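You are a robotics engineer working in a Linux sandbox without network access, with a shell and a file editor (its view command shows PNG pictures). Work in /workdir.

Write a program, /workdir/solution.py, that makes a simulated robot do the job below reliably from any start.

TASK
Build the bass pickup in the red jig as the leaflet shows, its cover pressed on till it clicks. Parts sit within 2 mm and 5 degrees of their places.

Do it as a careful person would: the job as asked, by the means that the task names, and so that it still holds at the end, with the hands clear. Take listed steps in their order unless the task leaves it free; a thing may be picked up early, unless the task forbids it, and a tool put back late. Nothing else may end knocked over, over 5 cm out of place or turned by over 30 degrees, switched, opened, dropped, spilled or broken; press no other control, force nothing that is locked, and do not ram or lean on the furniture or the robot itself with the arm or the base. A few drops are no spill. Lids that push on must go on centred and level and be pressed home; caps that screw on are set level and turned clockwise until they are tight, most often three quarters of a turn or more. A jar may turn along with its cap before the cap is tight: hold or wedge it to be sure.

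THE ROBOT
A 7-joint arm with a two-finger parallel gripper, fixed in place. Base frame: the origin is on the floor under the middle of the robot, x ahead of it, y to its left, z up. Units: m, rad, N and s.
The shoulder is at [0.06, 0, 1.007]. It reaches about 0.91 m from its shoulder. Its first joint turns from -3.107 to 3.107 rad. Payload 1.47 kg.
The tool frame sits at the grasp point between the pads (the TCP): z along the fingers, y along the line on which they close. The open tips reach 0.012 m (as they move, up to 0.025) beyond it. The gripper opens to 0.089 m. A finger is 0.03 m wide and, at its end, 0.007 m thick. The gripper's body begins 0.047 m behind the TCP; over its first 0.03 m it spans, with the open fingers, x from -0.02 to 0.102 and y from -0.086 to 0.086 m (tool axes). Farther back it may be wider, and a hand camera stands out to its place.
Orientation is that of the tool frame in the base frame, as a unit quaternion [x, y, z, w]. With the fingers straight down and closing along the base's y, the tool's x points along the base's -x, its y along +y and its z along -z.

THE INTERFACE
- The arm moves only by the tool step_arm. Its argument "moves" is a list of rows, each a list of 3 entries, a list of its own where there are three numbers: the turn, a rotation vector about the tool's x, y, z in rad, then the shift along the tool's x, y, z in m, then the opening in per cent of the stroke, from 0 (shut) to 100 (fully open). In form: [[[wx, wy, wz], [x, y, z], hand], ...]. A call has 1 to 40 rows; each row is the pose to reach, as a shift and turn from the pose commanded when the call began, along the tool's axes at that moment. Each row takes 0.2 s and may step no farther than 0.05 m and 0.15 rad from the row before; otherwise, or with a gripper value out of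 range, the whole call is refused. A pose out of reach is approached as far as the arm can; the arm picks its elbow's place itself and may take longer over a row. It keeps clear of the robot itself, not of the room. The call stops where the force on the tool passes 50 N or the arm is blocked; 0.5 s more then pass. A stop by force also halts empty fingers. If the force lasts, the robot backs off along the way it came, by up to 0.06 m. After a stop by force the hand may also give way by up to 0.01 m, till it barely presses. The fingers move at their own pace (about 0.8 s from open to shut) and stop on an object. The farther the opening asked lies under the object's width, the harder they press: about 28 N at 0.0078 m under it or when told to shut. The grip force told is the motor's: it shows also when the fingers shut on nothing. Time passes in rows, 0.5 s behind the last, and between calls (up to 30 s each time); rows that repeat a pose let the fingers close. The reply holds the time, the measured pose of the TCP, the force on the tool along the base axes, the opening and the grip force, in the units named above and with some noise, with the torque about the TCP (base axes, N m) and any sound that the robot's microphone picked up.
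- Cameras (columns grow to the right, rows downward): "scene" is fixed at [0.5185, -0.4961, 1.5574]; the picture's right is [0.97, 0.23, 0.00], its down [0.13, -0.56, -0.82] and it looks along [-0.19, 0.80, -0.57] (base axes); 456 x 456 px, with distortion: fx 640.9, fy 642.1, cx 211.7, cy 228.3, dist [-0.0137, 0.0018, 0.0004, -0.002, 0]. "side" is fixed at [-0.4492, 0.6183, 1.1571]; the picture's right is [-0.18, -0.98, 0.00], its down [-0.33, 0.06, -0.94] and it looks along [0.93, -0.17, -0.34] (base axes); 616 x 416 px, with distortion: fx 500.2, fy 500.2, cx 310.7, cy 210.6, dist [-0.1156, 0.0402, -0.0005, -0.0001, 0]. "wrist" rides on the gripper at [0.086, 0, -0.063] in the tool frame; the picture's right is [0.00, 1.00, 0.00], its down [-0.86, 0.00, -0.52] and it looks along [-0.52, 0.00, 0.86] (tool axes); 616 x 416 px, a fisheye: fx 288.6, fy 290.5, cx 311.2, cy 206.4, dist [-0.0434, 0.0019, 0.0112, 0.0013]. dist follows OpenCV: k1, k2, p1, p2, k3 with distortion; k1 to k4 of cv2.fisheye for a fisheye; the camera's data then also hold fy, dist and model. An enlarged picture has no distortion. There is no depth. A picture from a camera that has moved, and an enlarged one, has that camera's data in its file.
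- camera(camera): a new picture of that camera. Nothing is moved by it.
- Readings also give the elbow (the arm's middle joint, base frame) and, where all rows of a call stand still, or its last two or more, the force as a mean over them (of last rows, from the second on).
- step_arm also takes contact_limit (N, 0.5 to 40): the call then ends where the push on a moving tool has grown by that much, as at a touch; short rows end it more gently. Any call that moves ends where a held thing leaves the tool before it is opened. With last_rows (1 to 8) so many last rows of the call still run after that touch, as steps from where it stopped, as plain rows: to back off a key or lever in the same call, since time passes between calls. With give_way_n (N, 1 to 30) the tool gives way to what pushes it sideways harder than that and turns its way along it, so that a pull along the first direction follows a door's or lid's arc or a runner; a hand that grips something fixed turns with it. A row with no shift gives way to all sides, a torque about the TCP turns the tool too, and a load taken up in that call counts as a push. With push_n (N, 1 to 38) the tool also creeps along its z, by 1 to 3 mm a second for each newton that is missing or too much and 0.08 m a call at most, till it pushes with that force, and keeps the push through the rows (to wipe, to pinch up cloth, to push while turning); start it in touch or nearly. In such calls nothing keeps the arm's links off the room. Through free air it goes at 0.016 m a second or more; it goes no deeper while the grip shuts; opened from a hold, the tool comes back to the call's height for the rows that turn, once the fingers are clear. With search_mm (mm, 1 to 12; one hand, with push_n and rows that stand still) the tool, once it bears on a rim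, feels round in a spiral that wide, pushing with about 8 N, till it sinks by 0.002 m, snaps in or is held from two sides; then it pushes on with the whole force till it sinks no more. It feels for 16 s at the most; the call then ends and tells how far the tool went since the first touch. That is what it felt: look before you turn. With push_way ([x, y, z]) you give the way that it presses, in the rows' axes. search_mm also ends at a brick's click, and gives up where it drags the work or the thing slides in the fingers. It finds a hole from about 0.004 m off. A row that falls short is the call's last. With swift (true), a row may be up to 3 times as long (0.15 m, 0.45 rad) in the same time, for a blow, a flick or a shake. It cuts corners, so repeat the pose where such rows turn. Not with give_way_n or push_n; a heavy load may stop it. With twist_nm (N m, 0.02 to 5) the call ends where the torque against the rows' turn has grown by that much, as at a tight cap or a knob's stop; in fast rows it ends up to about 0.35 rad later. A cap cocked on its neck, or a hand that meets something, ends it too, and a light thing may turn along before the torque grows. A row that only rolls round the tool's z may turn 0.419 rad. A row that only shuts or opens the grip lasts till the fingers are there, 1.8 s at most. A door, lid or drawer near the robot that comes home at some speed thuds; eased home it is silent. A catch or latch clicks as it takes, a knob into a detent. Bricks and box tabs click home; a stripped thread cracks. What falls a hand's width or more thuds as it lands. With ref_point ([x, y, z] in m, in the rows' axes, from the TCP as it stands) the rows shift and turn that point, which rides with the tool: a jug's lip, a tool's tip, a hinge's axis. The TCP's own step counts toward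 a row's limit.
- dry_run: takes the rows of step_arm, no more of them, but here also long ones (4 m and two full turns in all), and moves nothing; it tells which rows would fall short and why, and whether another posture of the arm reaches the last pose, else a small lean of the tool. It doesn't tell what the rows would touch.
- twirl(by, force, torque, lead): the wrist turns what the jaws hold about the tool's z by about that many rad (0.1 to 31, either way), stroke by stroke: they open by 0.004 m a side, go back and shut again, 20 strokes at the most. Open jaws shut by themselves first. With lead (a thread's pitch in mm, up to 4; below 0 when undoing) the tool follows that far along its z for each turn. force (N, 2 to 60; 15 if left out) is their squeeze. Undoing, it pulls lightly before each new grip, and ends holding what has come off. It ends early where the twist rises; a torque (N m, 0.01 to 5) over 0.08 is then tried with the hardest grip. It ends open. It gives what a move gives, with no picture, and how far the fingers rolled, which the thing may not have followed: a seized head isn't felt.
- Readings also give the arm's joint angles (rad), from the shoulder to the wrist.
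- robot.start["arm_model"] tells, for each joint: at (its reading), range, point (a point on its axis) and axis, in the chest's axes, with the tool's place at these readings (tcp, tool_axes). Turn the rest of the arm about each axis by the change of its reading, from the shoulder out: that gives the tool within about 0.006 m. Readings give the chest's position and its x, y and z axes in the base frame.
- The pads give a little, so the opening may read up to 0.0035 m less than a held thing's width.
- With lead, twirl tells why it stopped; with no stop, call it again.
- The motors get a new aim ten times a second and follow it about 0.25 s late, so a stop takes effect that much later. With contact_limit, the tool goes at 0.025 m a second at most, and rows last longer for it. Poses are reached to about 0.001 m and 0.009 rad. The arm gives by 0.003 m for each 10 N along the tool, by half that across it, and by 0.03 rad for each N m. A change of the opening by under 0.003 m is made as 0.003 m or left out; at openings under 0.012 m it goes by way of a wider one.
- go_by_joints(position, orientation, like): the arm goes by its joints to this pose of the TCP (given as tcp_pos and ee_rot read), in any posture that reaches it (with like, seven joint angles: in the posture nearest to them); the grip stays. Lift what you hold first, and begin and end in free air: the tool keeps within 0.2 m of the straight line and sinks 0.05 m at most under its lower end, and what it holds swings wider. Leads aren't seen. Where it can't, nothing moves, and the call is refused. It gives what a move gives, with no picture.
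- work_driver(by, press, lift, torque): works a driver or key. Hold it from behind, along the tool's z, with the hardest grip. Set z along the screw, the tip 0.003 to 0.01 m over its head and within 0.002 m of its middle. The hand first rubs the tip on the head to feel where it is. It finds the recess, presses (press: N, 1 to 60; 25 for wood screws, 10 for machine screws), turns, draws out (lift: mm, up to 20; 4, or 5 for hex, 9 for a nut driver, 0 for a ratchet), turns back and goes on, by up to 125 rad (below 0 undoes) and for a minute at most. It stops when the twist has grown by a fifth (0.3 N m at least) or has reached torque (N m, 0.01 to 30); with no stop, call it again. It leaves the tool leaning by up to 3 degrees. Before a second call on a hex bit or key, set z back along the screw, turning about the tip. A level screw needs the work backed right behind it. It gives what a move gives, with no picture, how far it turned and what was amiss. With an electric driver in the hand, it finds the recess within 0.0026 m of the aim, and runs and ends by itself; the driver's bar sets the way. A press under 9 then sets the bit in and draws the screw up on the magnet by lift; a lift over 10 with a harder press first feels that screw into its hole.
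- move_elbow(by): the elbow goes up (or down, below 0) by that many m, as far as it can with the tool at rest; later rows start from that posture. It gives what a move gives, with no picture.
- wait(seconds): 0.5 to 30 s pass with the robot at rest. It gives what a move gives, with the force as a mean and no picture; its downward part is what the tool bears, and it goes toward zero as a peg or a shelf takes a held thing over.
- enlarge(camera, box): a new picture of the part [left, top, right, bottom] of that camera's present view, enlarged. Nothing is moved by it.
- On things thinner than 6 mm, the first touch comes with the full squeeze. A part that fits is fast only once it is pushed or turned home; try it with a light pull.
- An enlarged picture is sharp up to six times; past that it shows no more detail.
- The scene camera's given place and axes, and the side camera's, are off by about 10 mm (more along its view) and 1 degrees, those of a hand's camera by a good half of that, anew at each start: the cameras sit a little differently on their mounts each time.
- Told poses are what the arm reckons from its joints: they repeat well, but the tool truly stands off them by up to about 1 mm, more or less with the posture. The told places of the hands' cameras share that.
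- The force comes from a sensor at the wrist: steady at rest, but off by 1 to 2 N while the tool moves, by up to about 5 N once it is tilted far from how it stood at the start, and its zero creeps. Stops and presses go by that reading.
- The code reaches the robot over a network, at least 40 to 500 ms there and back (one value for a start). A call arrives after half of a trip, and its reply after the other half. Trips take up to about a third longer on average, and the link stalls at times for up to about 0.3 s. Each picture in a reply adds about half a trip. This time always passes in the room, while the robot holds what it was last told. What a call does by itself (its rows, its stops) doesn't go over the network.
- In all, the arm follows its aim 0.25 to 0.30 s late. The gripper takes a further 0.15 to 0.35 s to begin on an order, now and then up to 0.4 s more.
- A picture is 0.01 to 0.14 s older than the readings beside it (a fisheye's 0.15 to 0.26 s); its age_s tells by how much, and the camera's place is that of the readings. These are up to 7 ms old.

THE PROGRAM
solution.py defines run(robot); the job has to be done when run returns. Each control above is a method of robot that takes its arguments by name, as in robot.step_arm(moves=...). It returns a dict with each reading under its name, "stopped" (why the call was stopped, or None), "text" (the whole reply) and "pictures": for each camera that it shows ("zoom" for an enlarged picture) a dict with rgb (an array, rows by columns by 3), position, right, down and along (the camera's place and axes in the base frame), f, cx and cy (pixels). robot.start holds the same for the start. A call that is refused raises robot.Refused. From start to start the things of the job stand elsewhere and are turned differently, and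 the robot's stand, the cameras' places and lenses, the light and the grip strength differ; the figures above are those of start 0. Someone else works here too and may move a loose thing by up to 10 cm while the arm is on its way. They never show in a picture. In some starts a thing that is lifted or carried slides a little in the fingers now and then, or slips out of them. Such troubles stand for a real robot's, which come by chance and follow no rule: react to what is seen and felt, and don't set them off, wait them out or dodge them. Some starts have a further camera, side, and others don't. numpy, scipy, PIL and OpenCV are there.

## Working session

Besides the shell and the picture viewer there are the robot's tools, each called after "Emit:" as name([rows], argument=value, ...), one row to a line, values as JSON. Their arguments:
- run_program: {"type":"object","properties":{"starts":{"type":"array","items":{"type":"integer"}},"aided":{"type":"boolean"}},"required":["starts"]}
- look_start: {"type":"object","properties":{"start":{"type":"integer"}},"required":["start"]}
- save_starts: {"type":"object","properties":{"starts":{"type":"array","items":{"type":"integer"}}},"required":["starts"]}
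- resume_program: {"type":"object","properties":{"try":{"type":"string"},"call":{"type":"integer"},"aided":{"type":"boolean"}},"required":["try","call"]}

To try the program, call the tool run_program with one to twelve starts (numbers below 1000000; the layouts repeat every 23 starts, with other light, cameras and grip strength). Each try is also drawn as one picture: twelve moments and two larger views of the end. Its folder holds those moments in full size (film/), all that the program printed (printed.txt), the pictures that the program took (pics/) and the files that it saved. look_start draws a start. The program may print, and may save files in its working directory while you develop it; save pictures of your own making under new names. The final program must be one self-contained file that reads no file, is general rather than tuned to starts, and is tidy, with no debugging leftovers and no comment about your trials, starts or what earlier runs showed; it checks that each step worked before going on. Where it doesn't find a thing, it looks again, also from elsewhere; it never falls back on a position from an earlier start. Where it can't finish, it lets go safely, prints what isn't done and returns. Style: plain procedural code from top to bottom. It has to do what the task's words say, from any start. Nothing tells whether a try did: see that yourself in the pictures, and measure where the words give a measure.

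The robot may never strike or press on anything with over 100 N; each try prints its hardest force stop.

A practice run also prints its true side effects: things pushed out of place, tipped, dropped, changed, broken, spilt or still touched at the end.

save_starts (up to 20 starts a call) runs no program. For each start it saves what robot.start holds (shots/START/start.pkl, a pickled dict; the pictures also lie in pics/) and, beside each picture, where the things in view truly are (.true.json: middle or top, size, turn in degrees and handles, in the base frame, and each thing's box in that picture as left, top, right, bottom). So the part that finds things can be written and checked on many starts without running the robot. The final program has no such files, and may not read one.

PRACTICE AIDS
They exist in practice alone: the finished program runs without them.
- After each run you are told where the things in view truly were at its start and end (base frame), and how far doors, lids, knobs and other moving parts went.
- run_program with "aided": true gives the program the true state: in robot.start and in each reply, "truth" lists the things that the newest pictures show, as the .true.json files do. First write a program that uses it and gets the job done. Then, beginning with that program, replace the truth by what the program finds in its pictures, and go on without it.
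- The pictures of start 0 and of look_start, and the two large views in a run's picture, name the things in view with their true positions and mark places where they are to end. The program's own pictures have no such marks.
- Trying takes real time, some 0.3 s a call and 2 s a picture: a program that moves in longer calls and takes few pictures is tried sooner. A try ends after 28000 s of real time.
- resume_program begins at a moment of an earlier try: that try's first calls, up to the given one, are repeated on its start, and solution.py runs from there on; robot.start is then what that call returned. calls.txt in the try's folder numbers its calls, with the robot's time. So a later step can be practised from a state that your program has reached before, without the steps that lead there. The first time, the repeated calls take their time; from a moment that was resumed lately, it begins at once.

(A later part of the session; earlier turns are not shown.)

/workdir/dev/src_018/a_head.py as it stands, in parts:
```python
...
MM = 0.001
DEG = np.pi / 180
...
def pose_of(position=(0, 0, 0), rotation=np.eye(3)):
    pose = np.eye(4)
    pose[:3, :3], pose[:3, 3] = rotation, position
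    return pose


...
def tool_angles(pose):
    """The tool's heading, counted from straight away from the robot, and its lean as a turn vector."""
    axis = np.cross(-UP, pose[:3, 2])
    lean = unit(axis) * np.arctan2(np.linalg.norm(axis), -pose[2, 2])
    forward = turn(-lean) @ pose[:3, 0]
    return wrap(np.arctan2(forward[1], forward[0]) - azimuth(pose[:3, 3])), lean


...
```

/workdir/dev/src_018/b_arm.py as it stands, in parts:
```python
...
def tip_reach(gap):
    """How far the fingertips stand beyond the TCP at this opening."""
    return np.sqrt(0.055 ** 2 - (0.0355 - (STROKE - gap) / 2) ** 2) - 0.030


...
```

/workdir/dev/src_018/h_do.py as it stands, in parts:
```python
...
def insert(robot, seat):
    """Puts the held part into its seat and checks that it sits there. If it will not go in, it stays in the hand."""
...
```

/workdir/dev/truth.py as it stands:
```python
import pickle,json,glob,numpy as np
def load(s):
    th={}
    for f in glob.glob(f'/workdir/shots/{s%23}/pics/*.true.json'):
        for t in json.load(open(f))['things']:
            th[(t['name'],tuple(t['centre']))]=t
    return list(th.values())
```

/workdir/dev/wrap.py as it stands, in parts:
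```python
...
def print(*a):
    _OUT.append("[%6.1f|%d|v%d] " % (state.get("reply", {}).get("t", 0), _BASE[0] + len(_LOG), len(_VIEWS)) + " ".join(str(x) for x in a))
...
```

View /tmp/s.png

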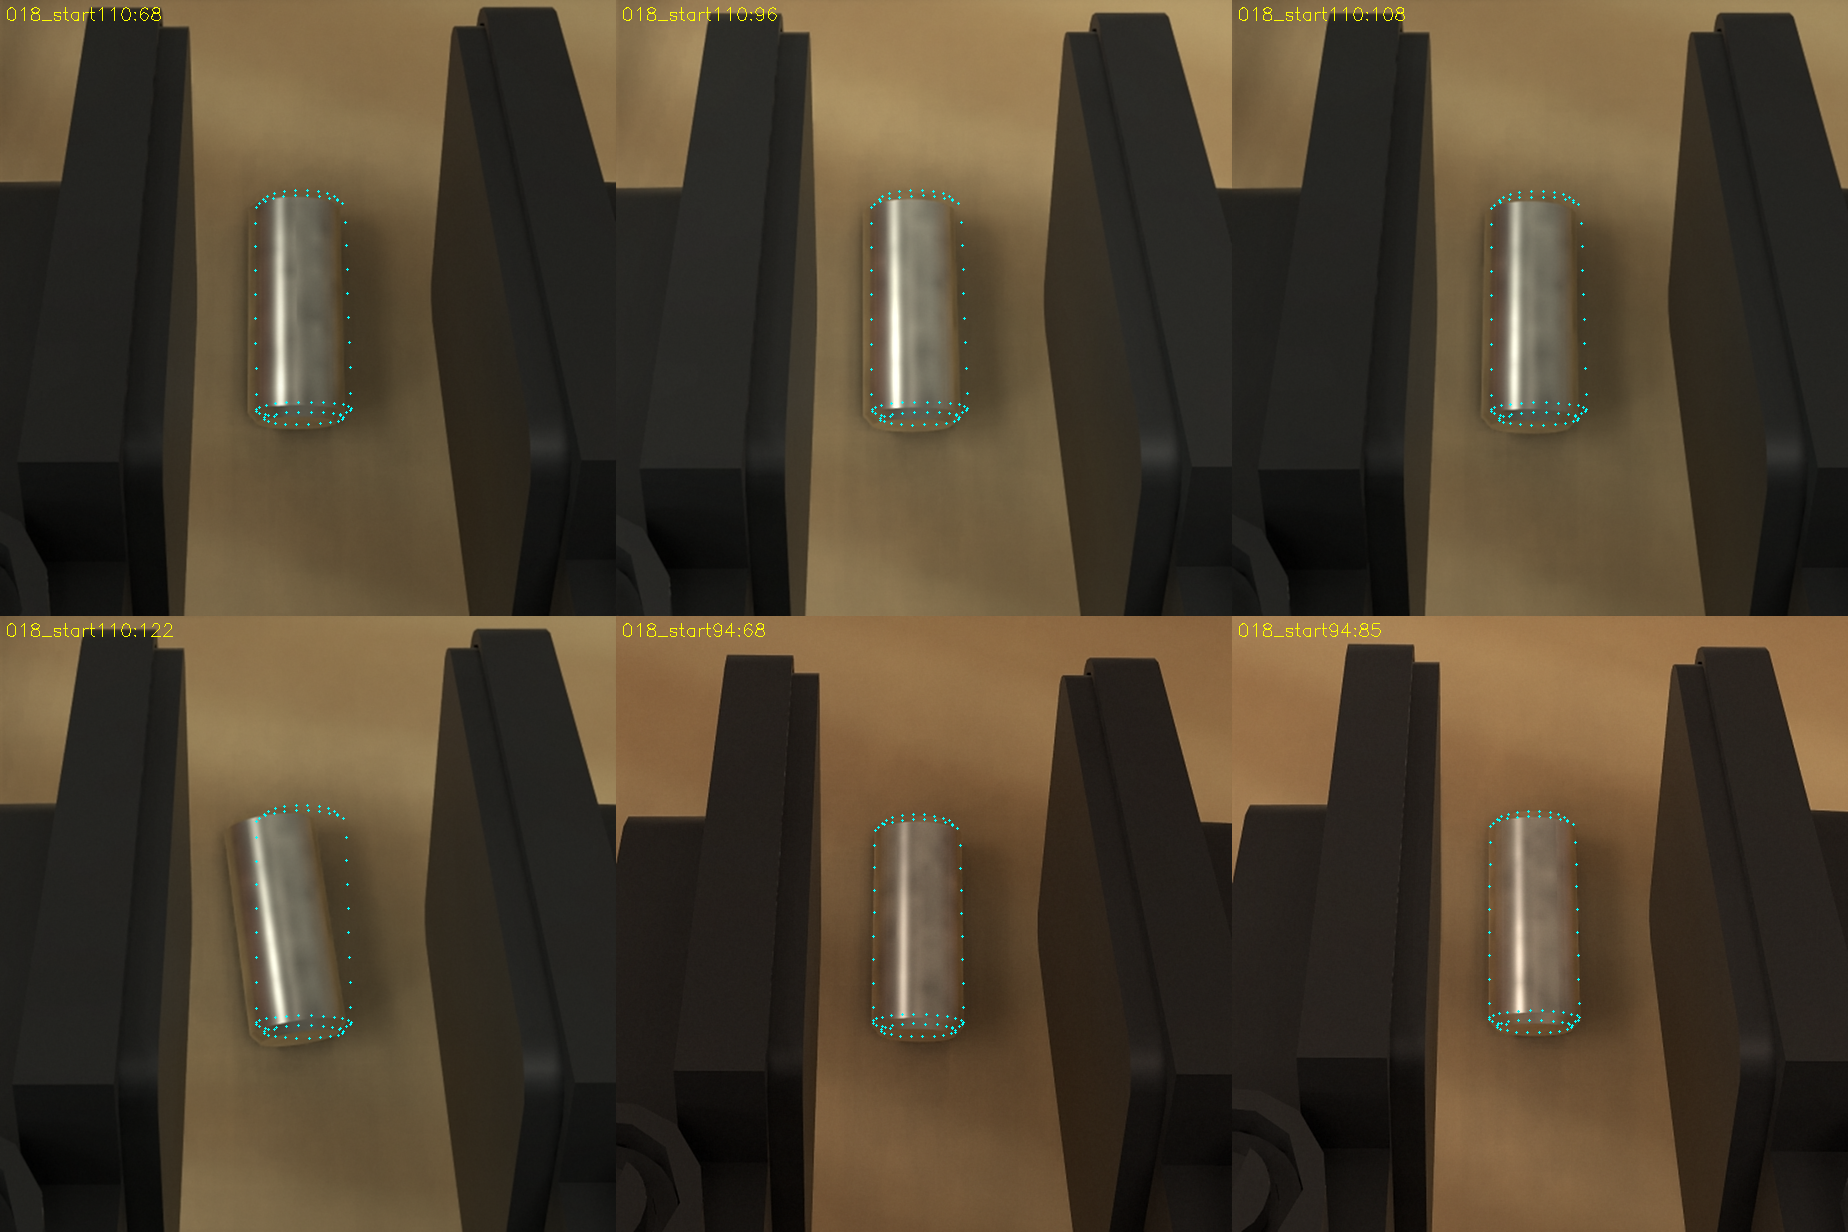

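```bash
cd /workdir; python3 - <<'E'
import pickle,glob,re,sys
sys.path.insert(0,'dev')
from lib import *
for r in sorted(glob.glob('runs/018_*')):
    d=pickle.load(open(r+'/log.pkl','rb'))
    T=re.findall(r'\|(\d+)\|v\d+\] +touch (\S+)',open(r+'/dev.txt').read())
    def desc(i):
        n,k,rep=d['log'][i]; tool=pose_of(rep['tcp_pos'],Rotation.from_quat(rep['ee_rot']).as_matrix()); h,l=tool_angles(tool)
        return 'z%.1f F%.1f h%.0f J3 %.1f lean%.1f g%.1f'%((rep['tcp_pos'][2]-tip_reach(rep['finger_gap']))/MM,rep['force'][2],h/DEG,rep['joint angles'][2],np.linalg.norm(l)/DEG,rep['finger_gap']/MM)
    c=[i for i,(n,k,rep) in enumerate(d['log']) if k.get('contact_limit')==2.5][:2]
    print(r[5:],'|',desc(c[0]),'|',desc(c[1]))
    for i,t in T[:2]+T[-1:]: print('     T',t,desc(int(i)-1))
E
```

```text
018_start100 | z760.3 F0.8 h-151 J3 -0.8 lean0.2 g13.6 | z760.4 F0.4 h-151 J3 -0.8 lean0.1 g13.6
     T 0.3 z762.7 F0.4 h-109 J3 0.0 lean0.1 g0.0
     T 0.1 z768.5 F0.7 h70 J3 0.6 lean0.3 g0.0
     T 0.1 z784.1 F0.6 h70 J3 0.5 lean0.3 g0.0
018_start102 | z760.1 F1.0 h-151 J3 -0.7 lean0.3 g13.9 | z760.2 F0.2 h-151 J3 -0.7 lean0.3 g13.9
     T 0.4 z762.6 F0.2 h-118 J3 0.1 lean0.2 g0.0
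     T 0.5 z768.7 F0.2 h62 J3 0.6 lean0.3 g0.0
     T 0.4 z784.2 F0.4 h62 J3 0.6 lean0.2 g0.0
018_start103 | z760.2 F1.0 h-151 J3 -0.7 lean0.3 g13.6 | z760.2 F0.7 h-151 J3 -0.7 lean0.3 g13.6
     T 0.5 z762.7 F0.5 h69 J3 0.6 lean0.2 g0.0
     T 0.3 z768.5 F0.4 h69 J3 0.5 lean0.3 g0.0
     T 0.6 z784.4 F0.6 h69 J3 0.4 lean0.2 g0.0
018_start110 | z759.6 F1.0 h-151 J3 -0.8 lean0.1 g13.6 | z759.8 F0.8 h-151 J3 -0.8 lean0.2 g14.0
     T 1.1 z762.9 F0.3 h62 J3 0.5 lean0.2 g0.0
     T 1.1 z762.9 F0.5 h62 J3 0.5 lean0.4 g0.0
     T 1.1 z784.5 F2.1 h62 J3 0.6 lean0.4 g0.0
018_start92 | z760.2 F1.5 h-151 J3 -0.8 lean0.2 g13.7 | z760.4 F0.7 h-151 J3 -0.8 lean0.1 g14.0
     T 0.4 z762.8 F0.8 h70 J3 0.5 lean0.3 g0.0
     T 0.2 z768.6 F1.0 h70 J3 0.1 lean0.1 g0.0
     T 0.5 z784.5 F1.9 h70 J3 0.6 lean0.3 g0.0
018_start94 | z760.5 F0.7 h-151 J3 -0.6 lean0.3 g13.7 | z760.3 F0.0 h-151 J3 -0.6 lean0.2 g13.7
     T 0.3 z762.6 F0.4 h-122 J3 0.0 lean0.2 g0.0
     T 0.2 z768.5 F0.2 h58 J3 0.6 lean0.2 g0.0
     T 0.3 z784.2 F0.0 h58 J3 0.5 lean0.0 g0.0
018_start96 | z759.6 F1.4 h-151 J3 -0.7 lean0.0 g13.6 | z759.7 F0.9 h-151 J3 -0.7 lean0.0 g13.6
     T 0.4 z762.1 F0.2 h69 J3 0.4 lean0.2 g0.0
     T 0.5 z768.2 F0.8 h69 J3 0.4 lean0.0 g0.0
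     T 0.5 z783.8 F1.2 h69 J3 0.5 lean0.3 g0.0
018_start99 | z760.1 F1.2 h-152 J3 -0.2 lean0.1 g13.9 | z760.4 F0.6 h-152 J3 -0.2 lean0.1 g13.9
     T -0.0 z762.4 F0.8 h-106 J3 -0.0 lean0.2 g0.0
     T 0.2 z768.6 F0.7 h-106 J3 -0.1 lean0.2 g0.0
     T 0.5 z784.5 F0.8 h-106 J3 -0.3 lean0.3 g0.0
```

```bash
cd /workdir && wc -l src/*.py && cat dev/build.sh
```

```text
  145 src/a_head.py
   97 src/b_arm.py
   63 src/c_cam.py
  155 src/d_fit.py
  160 src/e_jig.py
  235 src/f_find.py
  219 src/g_plan.py
  480 src/h_do.py
   12 src/z_main.py
 1566 total
# build.sh dev [RUN CALL] | build.sh final
cd /workdir
if [ "$1" = final ]; then cat src/[a-z]_*.py | grep -v '#D$' > solution.py
else cat src/[a-z]_*.py > solution.py
  if [ -n "$2" ]; then echo "RESUME = ('$2', $3)" >> solution.py; else echo "RESUME = None" >> solution.py; fi
  echo "LAST = ${LAST:-99}" >> solution.py; cat dev/wrap.py >> solution.py; [ -n "$EXTRA" ] && cat $EXTRA >> solution.py; fi
python3 -m py_compile solution.py && wc -l solution.py
```

```bash
cd /workdir && cat src/a_head.py src/b_arm.py src/c_cam.py
```

```text
"""Builds the bass pickup in the red jig: baseplate, magnet, spacers, coils, pole pieces, cover."""
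import cv2
import numpy as np
from scipy.ndimage import gaussian_filter1d
from scipy.optimize import least_squares, linprog
from scipy.spatial.transform import Rotation

MM = 0.001
DEG = np.pi / 180
UP = np.array([0.0, 0.0, 1.0])
CORNERS = [(a, b) for a in (-1, 1) for b in (-1, 1)]

# The robot.
SHOULDER = np.array([0.06, 0.0, 1.007])
STROKE = 0.0889
CAMERA_PLACE = np.array([0.086, 0.0, -0.063])
CAMERA_AXES = np.array([[0.0, -0.8561, -0.5168], [1.0, 0.0, 0.0], [0.0, -0.5168, 0.8561]])
FINGERS_DOWN = np.diag([1.0, -1.0, -1.0])
USUAL_JIG_HEIGHT = 0.76

# A shape is a list of upright prisms: x, y, half length, half width, corner radius, bottom, top (mm).
BRACKETS = [prism for a, b in CORNERS for prism in (
    (a * 57.05, b * 23.45, 2.6, 9.25, 0, 0, 3), (a * 46.3, b * 30.15, 8.2, 2.55, 0, 0, 3))]
PINS = [(a * 43.5, b * 11.5, 1.7, 1.7, 1.7, 2, 17) for a, b in CORNERS]
WALLS = [(a * 37.55, 0, 1.25, 23.8, 0, 2, 5) for a in (-1, 1)] + [prism for a, b in CORNERS for prism in (
    (a * 35.05, b * 11.45, 1.25, 4.75, 0, 2, 5), (a * 32.15, b * 23.25, 4.15, 0.55, 0, 2, 5))]
SHAPES = {
    "jig": [(0, 0, 74.9, 45.9, 5, -10, -1.3)] + BRACKETS,
    "baseplate": [(0, 0, 53.8, 26.8, 3, 0, 2)] + PINS + WALLS,
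    "magnet": [(0, 0, 35.95, 6.15, 0, 0.25, 5.75)],
    "spacer": [(0, 0, 35.95, 2.8, 0, 0.2, 5.75)],
    "coil": [(0, 0, 49.2, 11, 11, 0, 12.5)],
    "pole": [(0, 0, 4.7, 4.7, 4.7, 0.8, 20.9), (0, 0, 3.9, 3.9, 3.9, 0, 21.7)],
    "cover": [(0, 0, 52.9, 26.5, 3, 0.2, 21.4)],
    "board": [(0, 0, 255, 115, 5, -20, -12), (173, -72, 68, 36, 4, -12, -5),
              (-205, -31.5, 4, 76, 0, -12, -5), (-155, -31.5, 4, 76, 0, -12, -5)],
    "table": [(0, 300, 900, 540, 0, -60, -20)],
}
POLE_ROW = (-28.5, -9.5, 9.5, 28.5)
HOLES = {
    "coil": [(x, 0, 4.85) for x in POLE_ROW] + [(x, 0, 1.85) for x in (-43.5, 43.5)],
    "cover": [(x, y, 5.1) for x in POLE_ROW for y in (-11.5, 11.5)],
}

# Colours as logarithms, relative to the board's wood: red to green and blue to green (mean, spread), brightness (range).
COLOURS = {
    "cover": ((-0.15, 0.06), (0.24, 0.07), (-0.05, 0.65)),
    "baseplate": ((0.01, 0.14), (-0.50, 0.22), (-1.1, 1.0)),
    "coil": ((-0.17, 0.08), (0.31, 0.09), (-1.9, -0.6)),
    "magnet": ((-0.17, 0.07), (0.33, 0.08), (-1.15, -0.55)),
    "spacer": ((0.35, 0.11), (0.06, 0.10), (-1.2, -0.3)),
    "pole": ((-0.14, 0.07), (0.23, 0.09), (-0.45, 1.2)),
}
TOPPLED = {"coil": (np.pi / 2, 0, 0), "magnet": (np.pi / 2, 0, 0), "pole": (0, np.pi / 2, 0)}
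LEAFLET_LEAN = 32 * DEG

# The leaflet's steps in their order: the parts and their seats (mm, in the jig).
SEATS = {
    "baseplate": [(0, 0, 0)],
    "magnet": [(0, 0, 2)],
    "spacer": [(0, y, 2) for y in (19.5, -19.5)],
    "coil": [(0, y, 8) for y in (11.5, -11.5)],
    "pole": [(x, y, 2) for y in (11.5, -11.5) for x in POLE_ROW],
    "cover": [(0, 0, 2)],
}
# In mm: how deep the pads should and must take a part, how far over its seat its guides begin, and it may be let go.
BITES = {"baseplate": (2.8, 1.3), "magnet": (4.8, 2.5), "spacer": (4.3, 2.5), "coil": (7, 3), "pole": (8, 5), "cover": (13, 3)}
GUIDES = {"baseplate": 3, "magnet": 3, "spacer": 3, "coil": 12.5, "pole": 18.5, "cover": 22}
DROPS = {"baseplate": 1.6, "magnet": 1, "spacer": 1, "coil": 5.5, "pole": 10, "cover": 0}
STEEP = 60 * DEG
RELEASE = 4 * MM
FLUSH = 0.9 * MM
UNCLICKED = 3.5 * MM

state = {}


class Trouble(Exception):
    """A step that cannot be finished."""


class Mishap(Exception):
    """A move that went wrong, but can be tried again after a new look round."""


# ---------------------------------------------------------------- poses

def turn(vector):
    return cv2.Rodrigues(np.asarray(vector, float))[0]


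def turn_vector(rotation):
    return Rotation.from_matrix(rotation).as_rotvec()


def pose_of(position=(0, 0, 0), rotation=np.eye(3)):
    pose = np.eye(4)
    pose[:3, :3], pose[:3, 3] = rotation, position
    return pose


def inverse(pose):
    return pose_of(-pose[:3, :3].T @ pose[:3, 3], pose[:3, :3].T)


def apply(pose, points):
    return np.asarray(points) @ pose[:3, :3].T + pose[:3, 3]


def shifted(pose, shift):
    return pose_of(pose[:3, 3] + shift, pose[:3, :3])


def level_pose(position, yaw):
    return pose_of(position, turn(UP * yaw))


def yaw_of(pose):
    return np.arctan2(pose[1, 0], pose[0, 0])


def wrap(angle):
    return (angle + np.pi) % (2 * np.pi) - np.pi


def azimuth(point):
    return np.arctan2(point[1] - SHOULDER[1], point[0] - SHOULDER[0])


def unit(vector):
    return vector / np.maximum(np.linalg.norm(vector, axis=-1, keepdims=True), 1e-12)


def tool_angles(pose):
    """The tool's heading, counted from straight away from the robot, and its lean as a turn vector."""
    axis = np.cross(-UP, pose[:3, 2])
    lean = unit(axis) * np.arctan2(np.linalg.norm(axis), -pose[2, 2])
    forward = turn(-lean) @ pose[:3, 0]
    return wrap(np.arctan2(forward[1], forward[0]) - azimuth(pose[:3, 3])), lean


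def tool_pose(position, heading, lean=np.zeros(3)):
    return pose_of(position, turn(lean) @ turn(UP * (heading + azimuth(position))) @ FINGERS_DOWN)


# ---------------------------------------------------------------- the arm

def tip_reach(gap):
    """How far the fingertips stand beyond the TCP at this opening."""
    return np.sqrt(0.055 ** 2 - (0.0355 - (STROKE - gap) / 2) ** 2) - 0.030


def joint_angles(pose):
    """The elbow-up joint angles for a tool pose, or None where the arm has no comfortable reach."""
    model = state["arm"]
    heading = tool_angles(pose)[0]
    angles = np.array([azimuth(pose[:3, 3]), 0.4, 0.0, 1.8, 0.0, 0.9, -heading])
    if abs(heading) > 172 * DEG:
        return None
    for _ in range(25):
        chain, axes, points = pose_of(state["chest"]), [], []
        for axis, point, change in zip(model["axis"], model["point"], angles - model["at"]):
            axes.append(chain[:3, :3] @ axis)
            points.append(apply(chain, point))
            rotation = turn(axis * change)
            chain = chain @ pose_of(point - rotation @ point, rotation)
        tool = chain @ pose_of(model["tcp"], model["tool_axes"].T)
        error = np.r_[pose[:3, 3] - tool[:3, 3], turn_vector(pose[:3, :3] @ tool[:3, :3].T)]
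        if np.abs(error).max() < 0.001:
            inside = np.all((angles > model["range"][:, 0] + 0.12) & (angles < model["range"][:, 1] - 0.08))
            return angles if inside and angles[3] > 0.72 else None
        jacobian = np.vstack([np.cross(axes, tool[:3, 3] - points).T, np.transpose(axes)])
        jacobian[:, 2] = 0
        step = jacobian.T @ np.linalg.solve(jacobian @ jacobian.T + 1e-4 * np.eye(6), error)
        angles = angles + step / max(1.0, np.abs(step).max() / 0.4)
    return None


def take_readings(reply, trust=1.0):
    """Notes a reply. The commanded pose is not told, so its estimate is drawn toward the measured one."""
    tool = pose_of(reply["tcp_pos"], Rotation.from_quat(reply["ee_rot"]).as_matrix())
    aim = state.get("aim", tool)
    drift = turn_vector(tool[:3, :3] @ aim[:3, :3].T)
    state["aim"] = pose_of(aim[:3, 3] + trust * (tool[:3, 3] - aim[:3, 3]), turn(trust * drift) @ aim[:3, :3])
    state.update(tool=tool, gap=reply["finger_gap"], joints=np.array(reply["joint angles"]), reply=reply)


def follow(robot, path, **options):
    """Runs a list of tool poses, one a row. True if the arm got through all of them."""
    hand = float(np.clip(100 * state["opening"] / STROKE, 0, 100))
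    while path:
        back = inverse(state["aim"])
        rows = [back @ pose for pose in path[:40]]
        turned = np.cumsum([0] + [np.linalg.norm(turn_vector(a[:3, :3].T @ b[:3, :3])) for a, b in zip(rows, rows[1:])])
        count = int(np.sum(turned < 2.8))
        moves = [[turn_vector(row[:3, :3]).tolist(), row[:3, 3].tolist(), hand] for row in rows[:count]]
        reply = robot.step_arm(moves=moves, **options)
        state["aim"], path = path[count - 1], path[count:]
        complete = not reply["stopped"] and "out of reach" not in reply["text"]
        take_readings(reply, 0.4 if complete and "push_n" not in options else 1.0)
        if not complete:
            return False
    return True


def line(start, goal, stride=0.045):
    """Rows from one pose to another. The hand turns the way round that its last joint allows."""
    (heading0, lean0), (heading1, lean1) = tool_angles(start), tool_angles(goal)
    count = max(1, int(np.ceil(np.linalg.norm(goal[:3, 3] - start[:3, 3]) / stride)))
    while True:
        path = [tool_pose(start[:3, 3] + t * (goal[:3, 3] - start[:3, 3]), heading0 + t * (heading1 - heading0),
                          lean0 + t * (lean1 - lean0)) for t in np.linspace(0, 1, count + 1)]
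        steps = [np.linalg.norm(turn_vector(a[:3, :3].T @ b[:3, :3])) for a, b in zip(path, path[1:])]
        if max(steps) < 0.14:
            return path[1:]
        count += 1


def move(robot, goal, stride=0.045, rest=0, **options):
    return follow(robot, line(state["aim"], goal, stride) + [goal] * rest, **options)


def push_down(robot, force, rows=3, **options):
    """Pushes straight down with this force from where the tool stands."""
    follow(robot, [state["aim"]] * rows, push_n=force, push_way=(state["aim"][:3, :3].T @ -UP).tolist(), **options)


def go_by_joints(robot, goal):
    """Goes to a pose in free air and ends in the elbow-up posture."""
    angles = joint_angles(goal)
    if angles is None:
        return False
    try:
        reply = robot.go_by_joints(position=goal[:3, 3].tolist(), like=angles.tolist(),
                                   orientation=Rotation.from_matrix(goal[:3, :3]).as_quat().tolist())
    except robot.Refused:
        return False
    state["aim"] = goal
    take_readings(reply, 1.0 if reply["stopped"] else 0.4)
    return not reply["stopped"]


# ---------------------------------------------------------------- pictures

def make_view(picture):
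    """A picture with its camera's pose (right, down, along) and lens."""
    axes = np.stack([picture["right"], picture["down"], picture["along"]], 1)
    return {"image": picture["rgb"].astype(np.float32), "camera": pose_of(picture["position"], axes),
            "focal": np.array([picture["f"], picture.get("fy", picture["f"])]),
            "centre": np.array([picture["cx"], picture["cy"]]),
            "fisheye": picture.get("model") == "fisheye", "dist": picture.get("dist")}


def project(view, points):
    """Pixels of base-frame points. Points behind the camera land far outside the picture."""
    local = (points - view["camera"][:3, 3]) @ view["camera"][:3, :3]
    flat = local[..., :2] / np.maximum(local[..., 2:], 1e-4)
    if view["dist"] is not None:
        k = view["dist"]
        radius = np.maximum(np.linalg.norm(flat, axis=-1, keepdims=True), 1e-9)
        if view["fisheye"]:
            angle = np.arctan(radius)
            flat = flat / radius * angle * (1 + k[0] * angle ** 2 + k[1] * angle ** 4 + k[2] * angle ** 6)
        else:
            flat = flat * (1 + k[0] * np.minimum(radius, 1) ** 2 + k[1] * np.minimum(radius, 1) ** 4)
    return np.where(local[..., 2:] > 0.01, flat * view["focal"] + view["centre"], -1e4)


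def sample(image, pixels, border=cv2.BORDER_CONSTANT):
    pixels = np.clip(pixels, -1e4, 1e4).astype(np.float32)
    return cv2.remap(image, pixels[..., 0], pixels[..., 1], cv2.INTER_LINEAR, borderMode=border)


def in_picture(view, pixels, margin=3):
    return np.all((pixels > margin) & (pixels < np.array(view["image"].shape[1::-1]) - 1 - margin), axis=-1)


def plane_grid(frame, half_length, half_width, step):
    """Base-frame points of a grid in the x-y plane of a frame, as rows (y) by columns (x)."""
    x, y = np.meshgrid(np.arange(-half_length, half_length, step), np.arange(-half_width, half_width, step))
    return apply(frame, np.stack([x, y, 0 * x], -1))


def take_view(robot, points):
    """An enlarged picture from the hand's camera that covers these points. The arm has to be at rest."""
    lens = dict(state["lens"], camera=state["tool"] @ state["mount"])
    pixels = project(lens, points)
    height, width = lens["image"].shape[:2]
    half = int(np.clip(np.ptp(pixels, axis=0).max() / 2 + 6, 52, 150))
    u, v = np.clip((pixels.min(0) + pixels.max(0)) / 2, half, (width - half, height - half)).astype(int).tolist()
    reply = robot.enlarge(camera="wrist", box=[u - half, v - half, u + half, v + half])
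    view = make_view(reply["pictures"]["zoom"])
    view["tool"] = pose_of(state["tool"][:3, 3], view["camera"][:3, :3] @ CAMERA_AXES.T)
    view["camera"] = view["tool"] @ state["mount"]
    view["gap"] = state["gap"]
    return view


def looking_pose(point, distance, heading, slant=22 * DEG, lean=np.zeros(3)):
    """A tool pose from which the camera sees the point at this distance and slant to the fingers."""
    sight = state["mount"][:3, 3] + distance * np.array([-np.sin(slant), 0, np.cos(slant)])
    rotation = tool_pose(point, heading, lean)[:3, :3]
    return pose_of(point - rotation @ sight, rotation)
```

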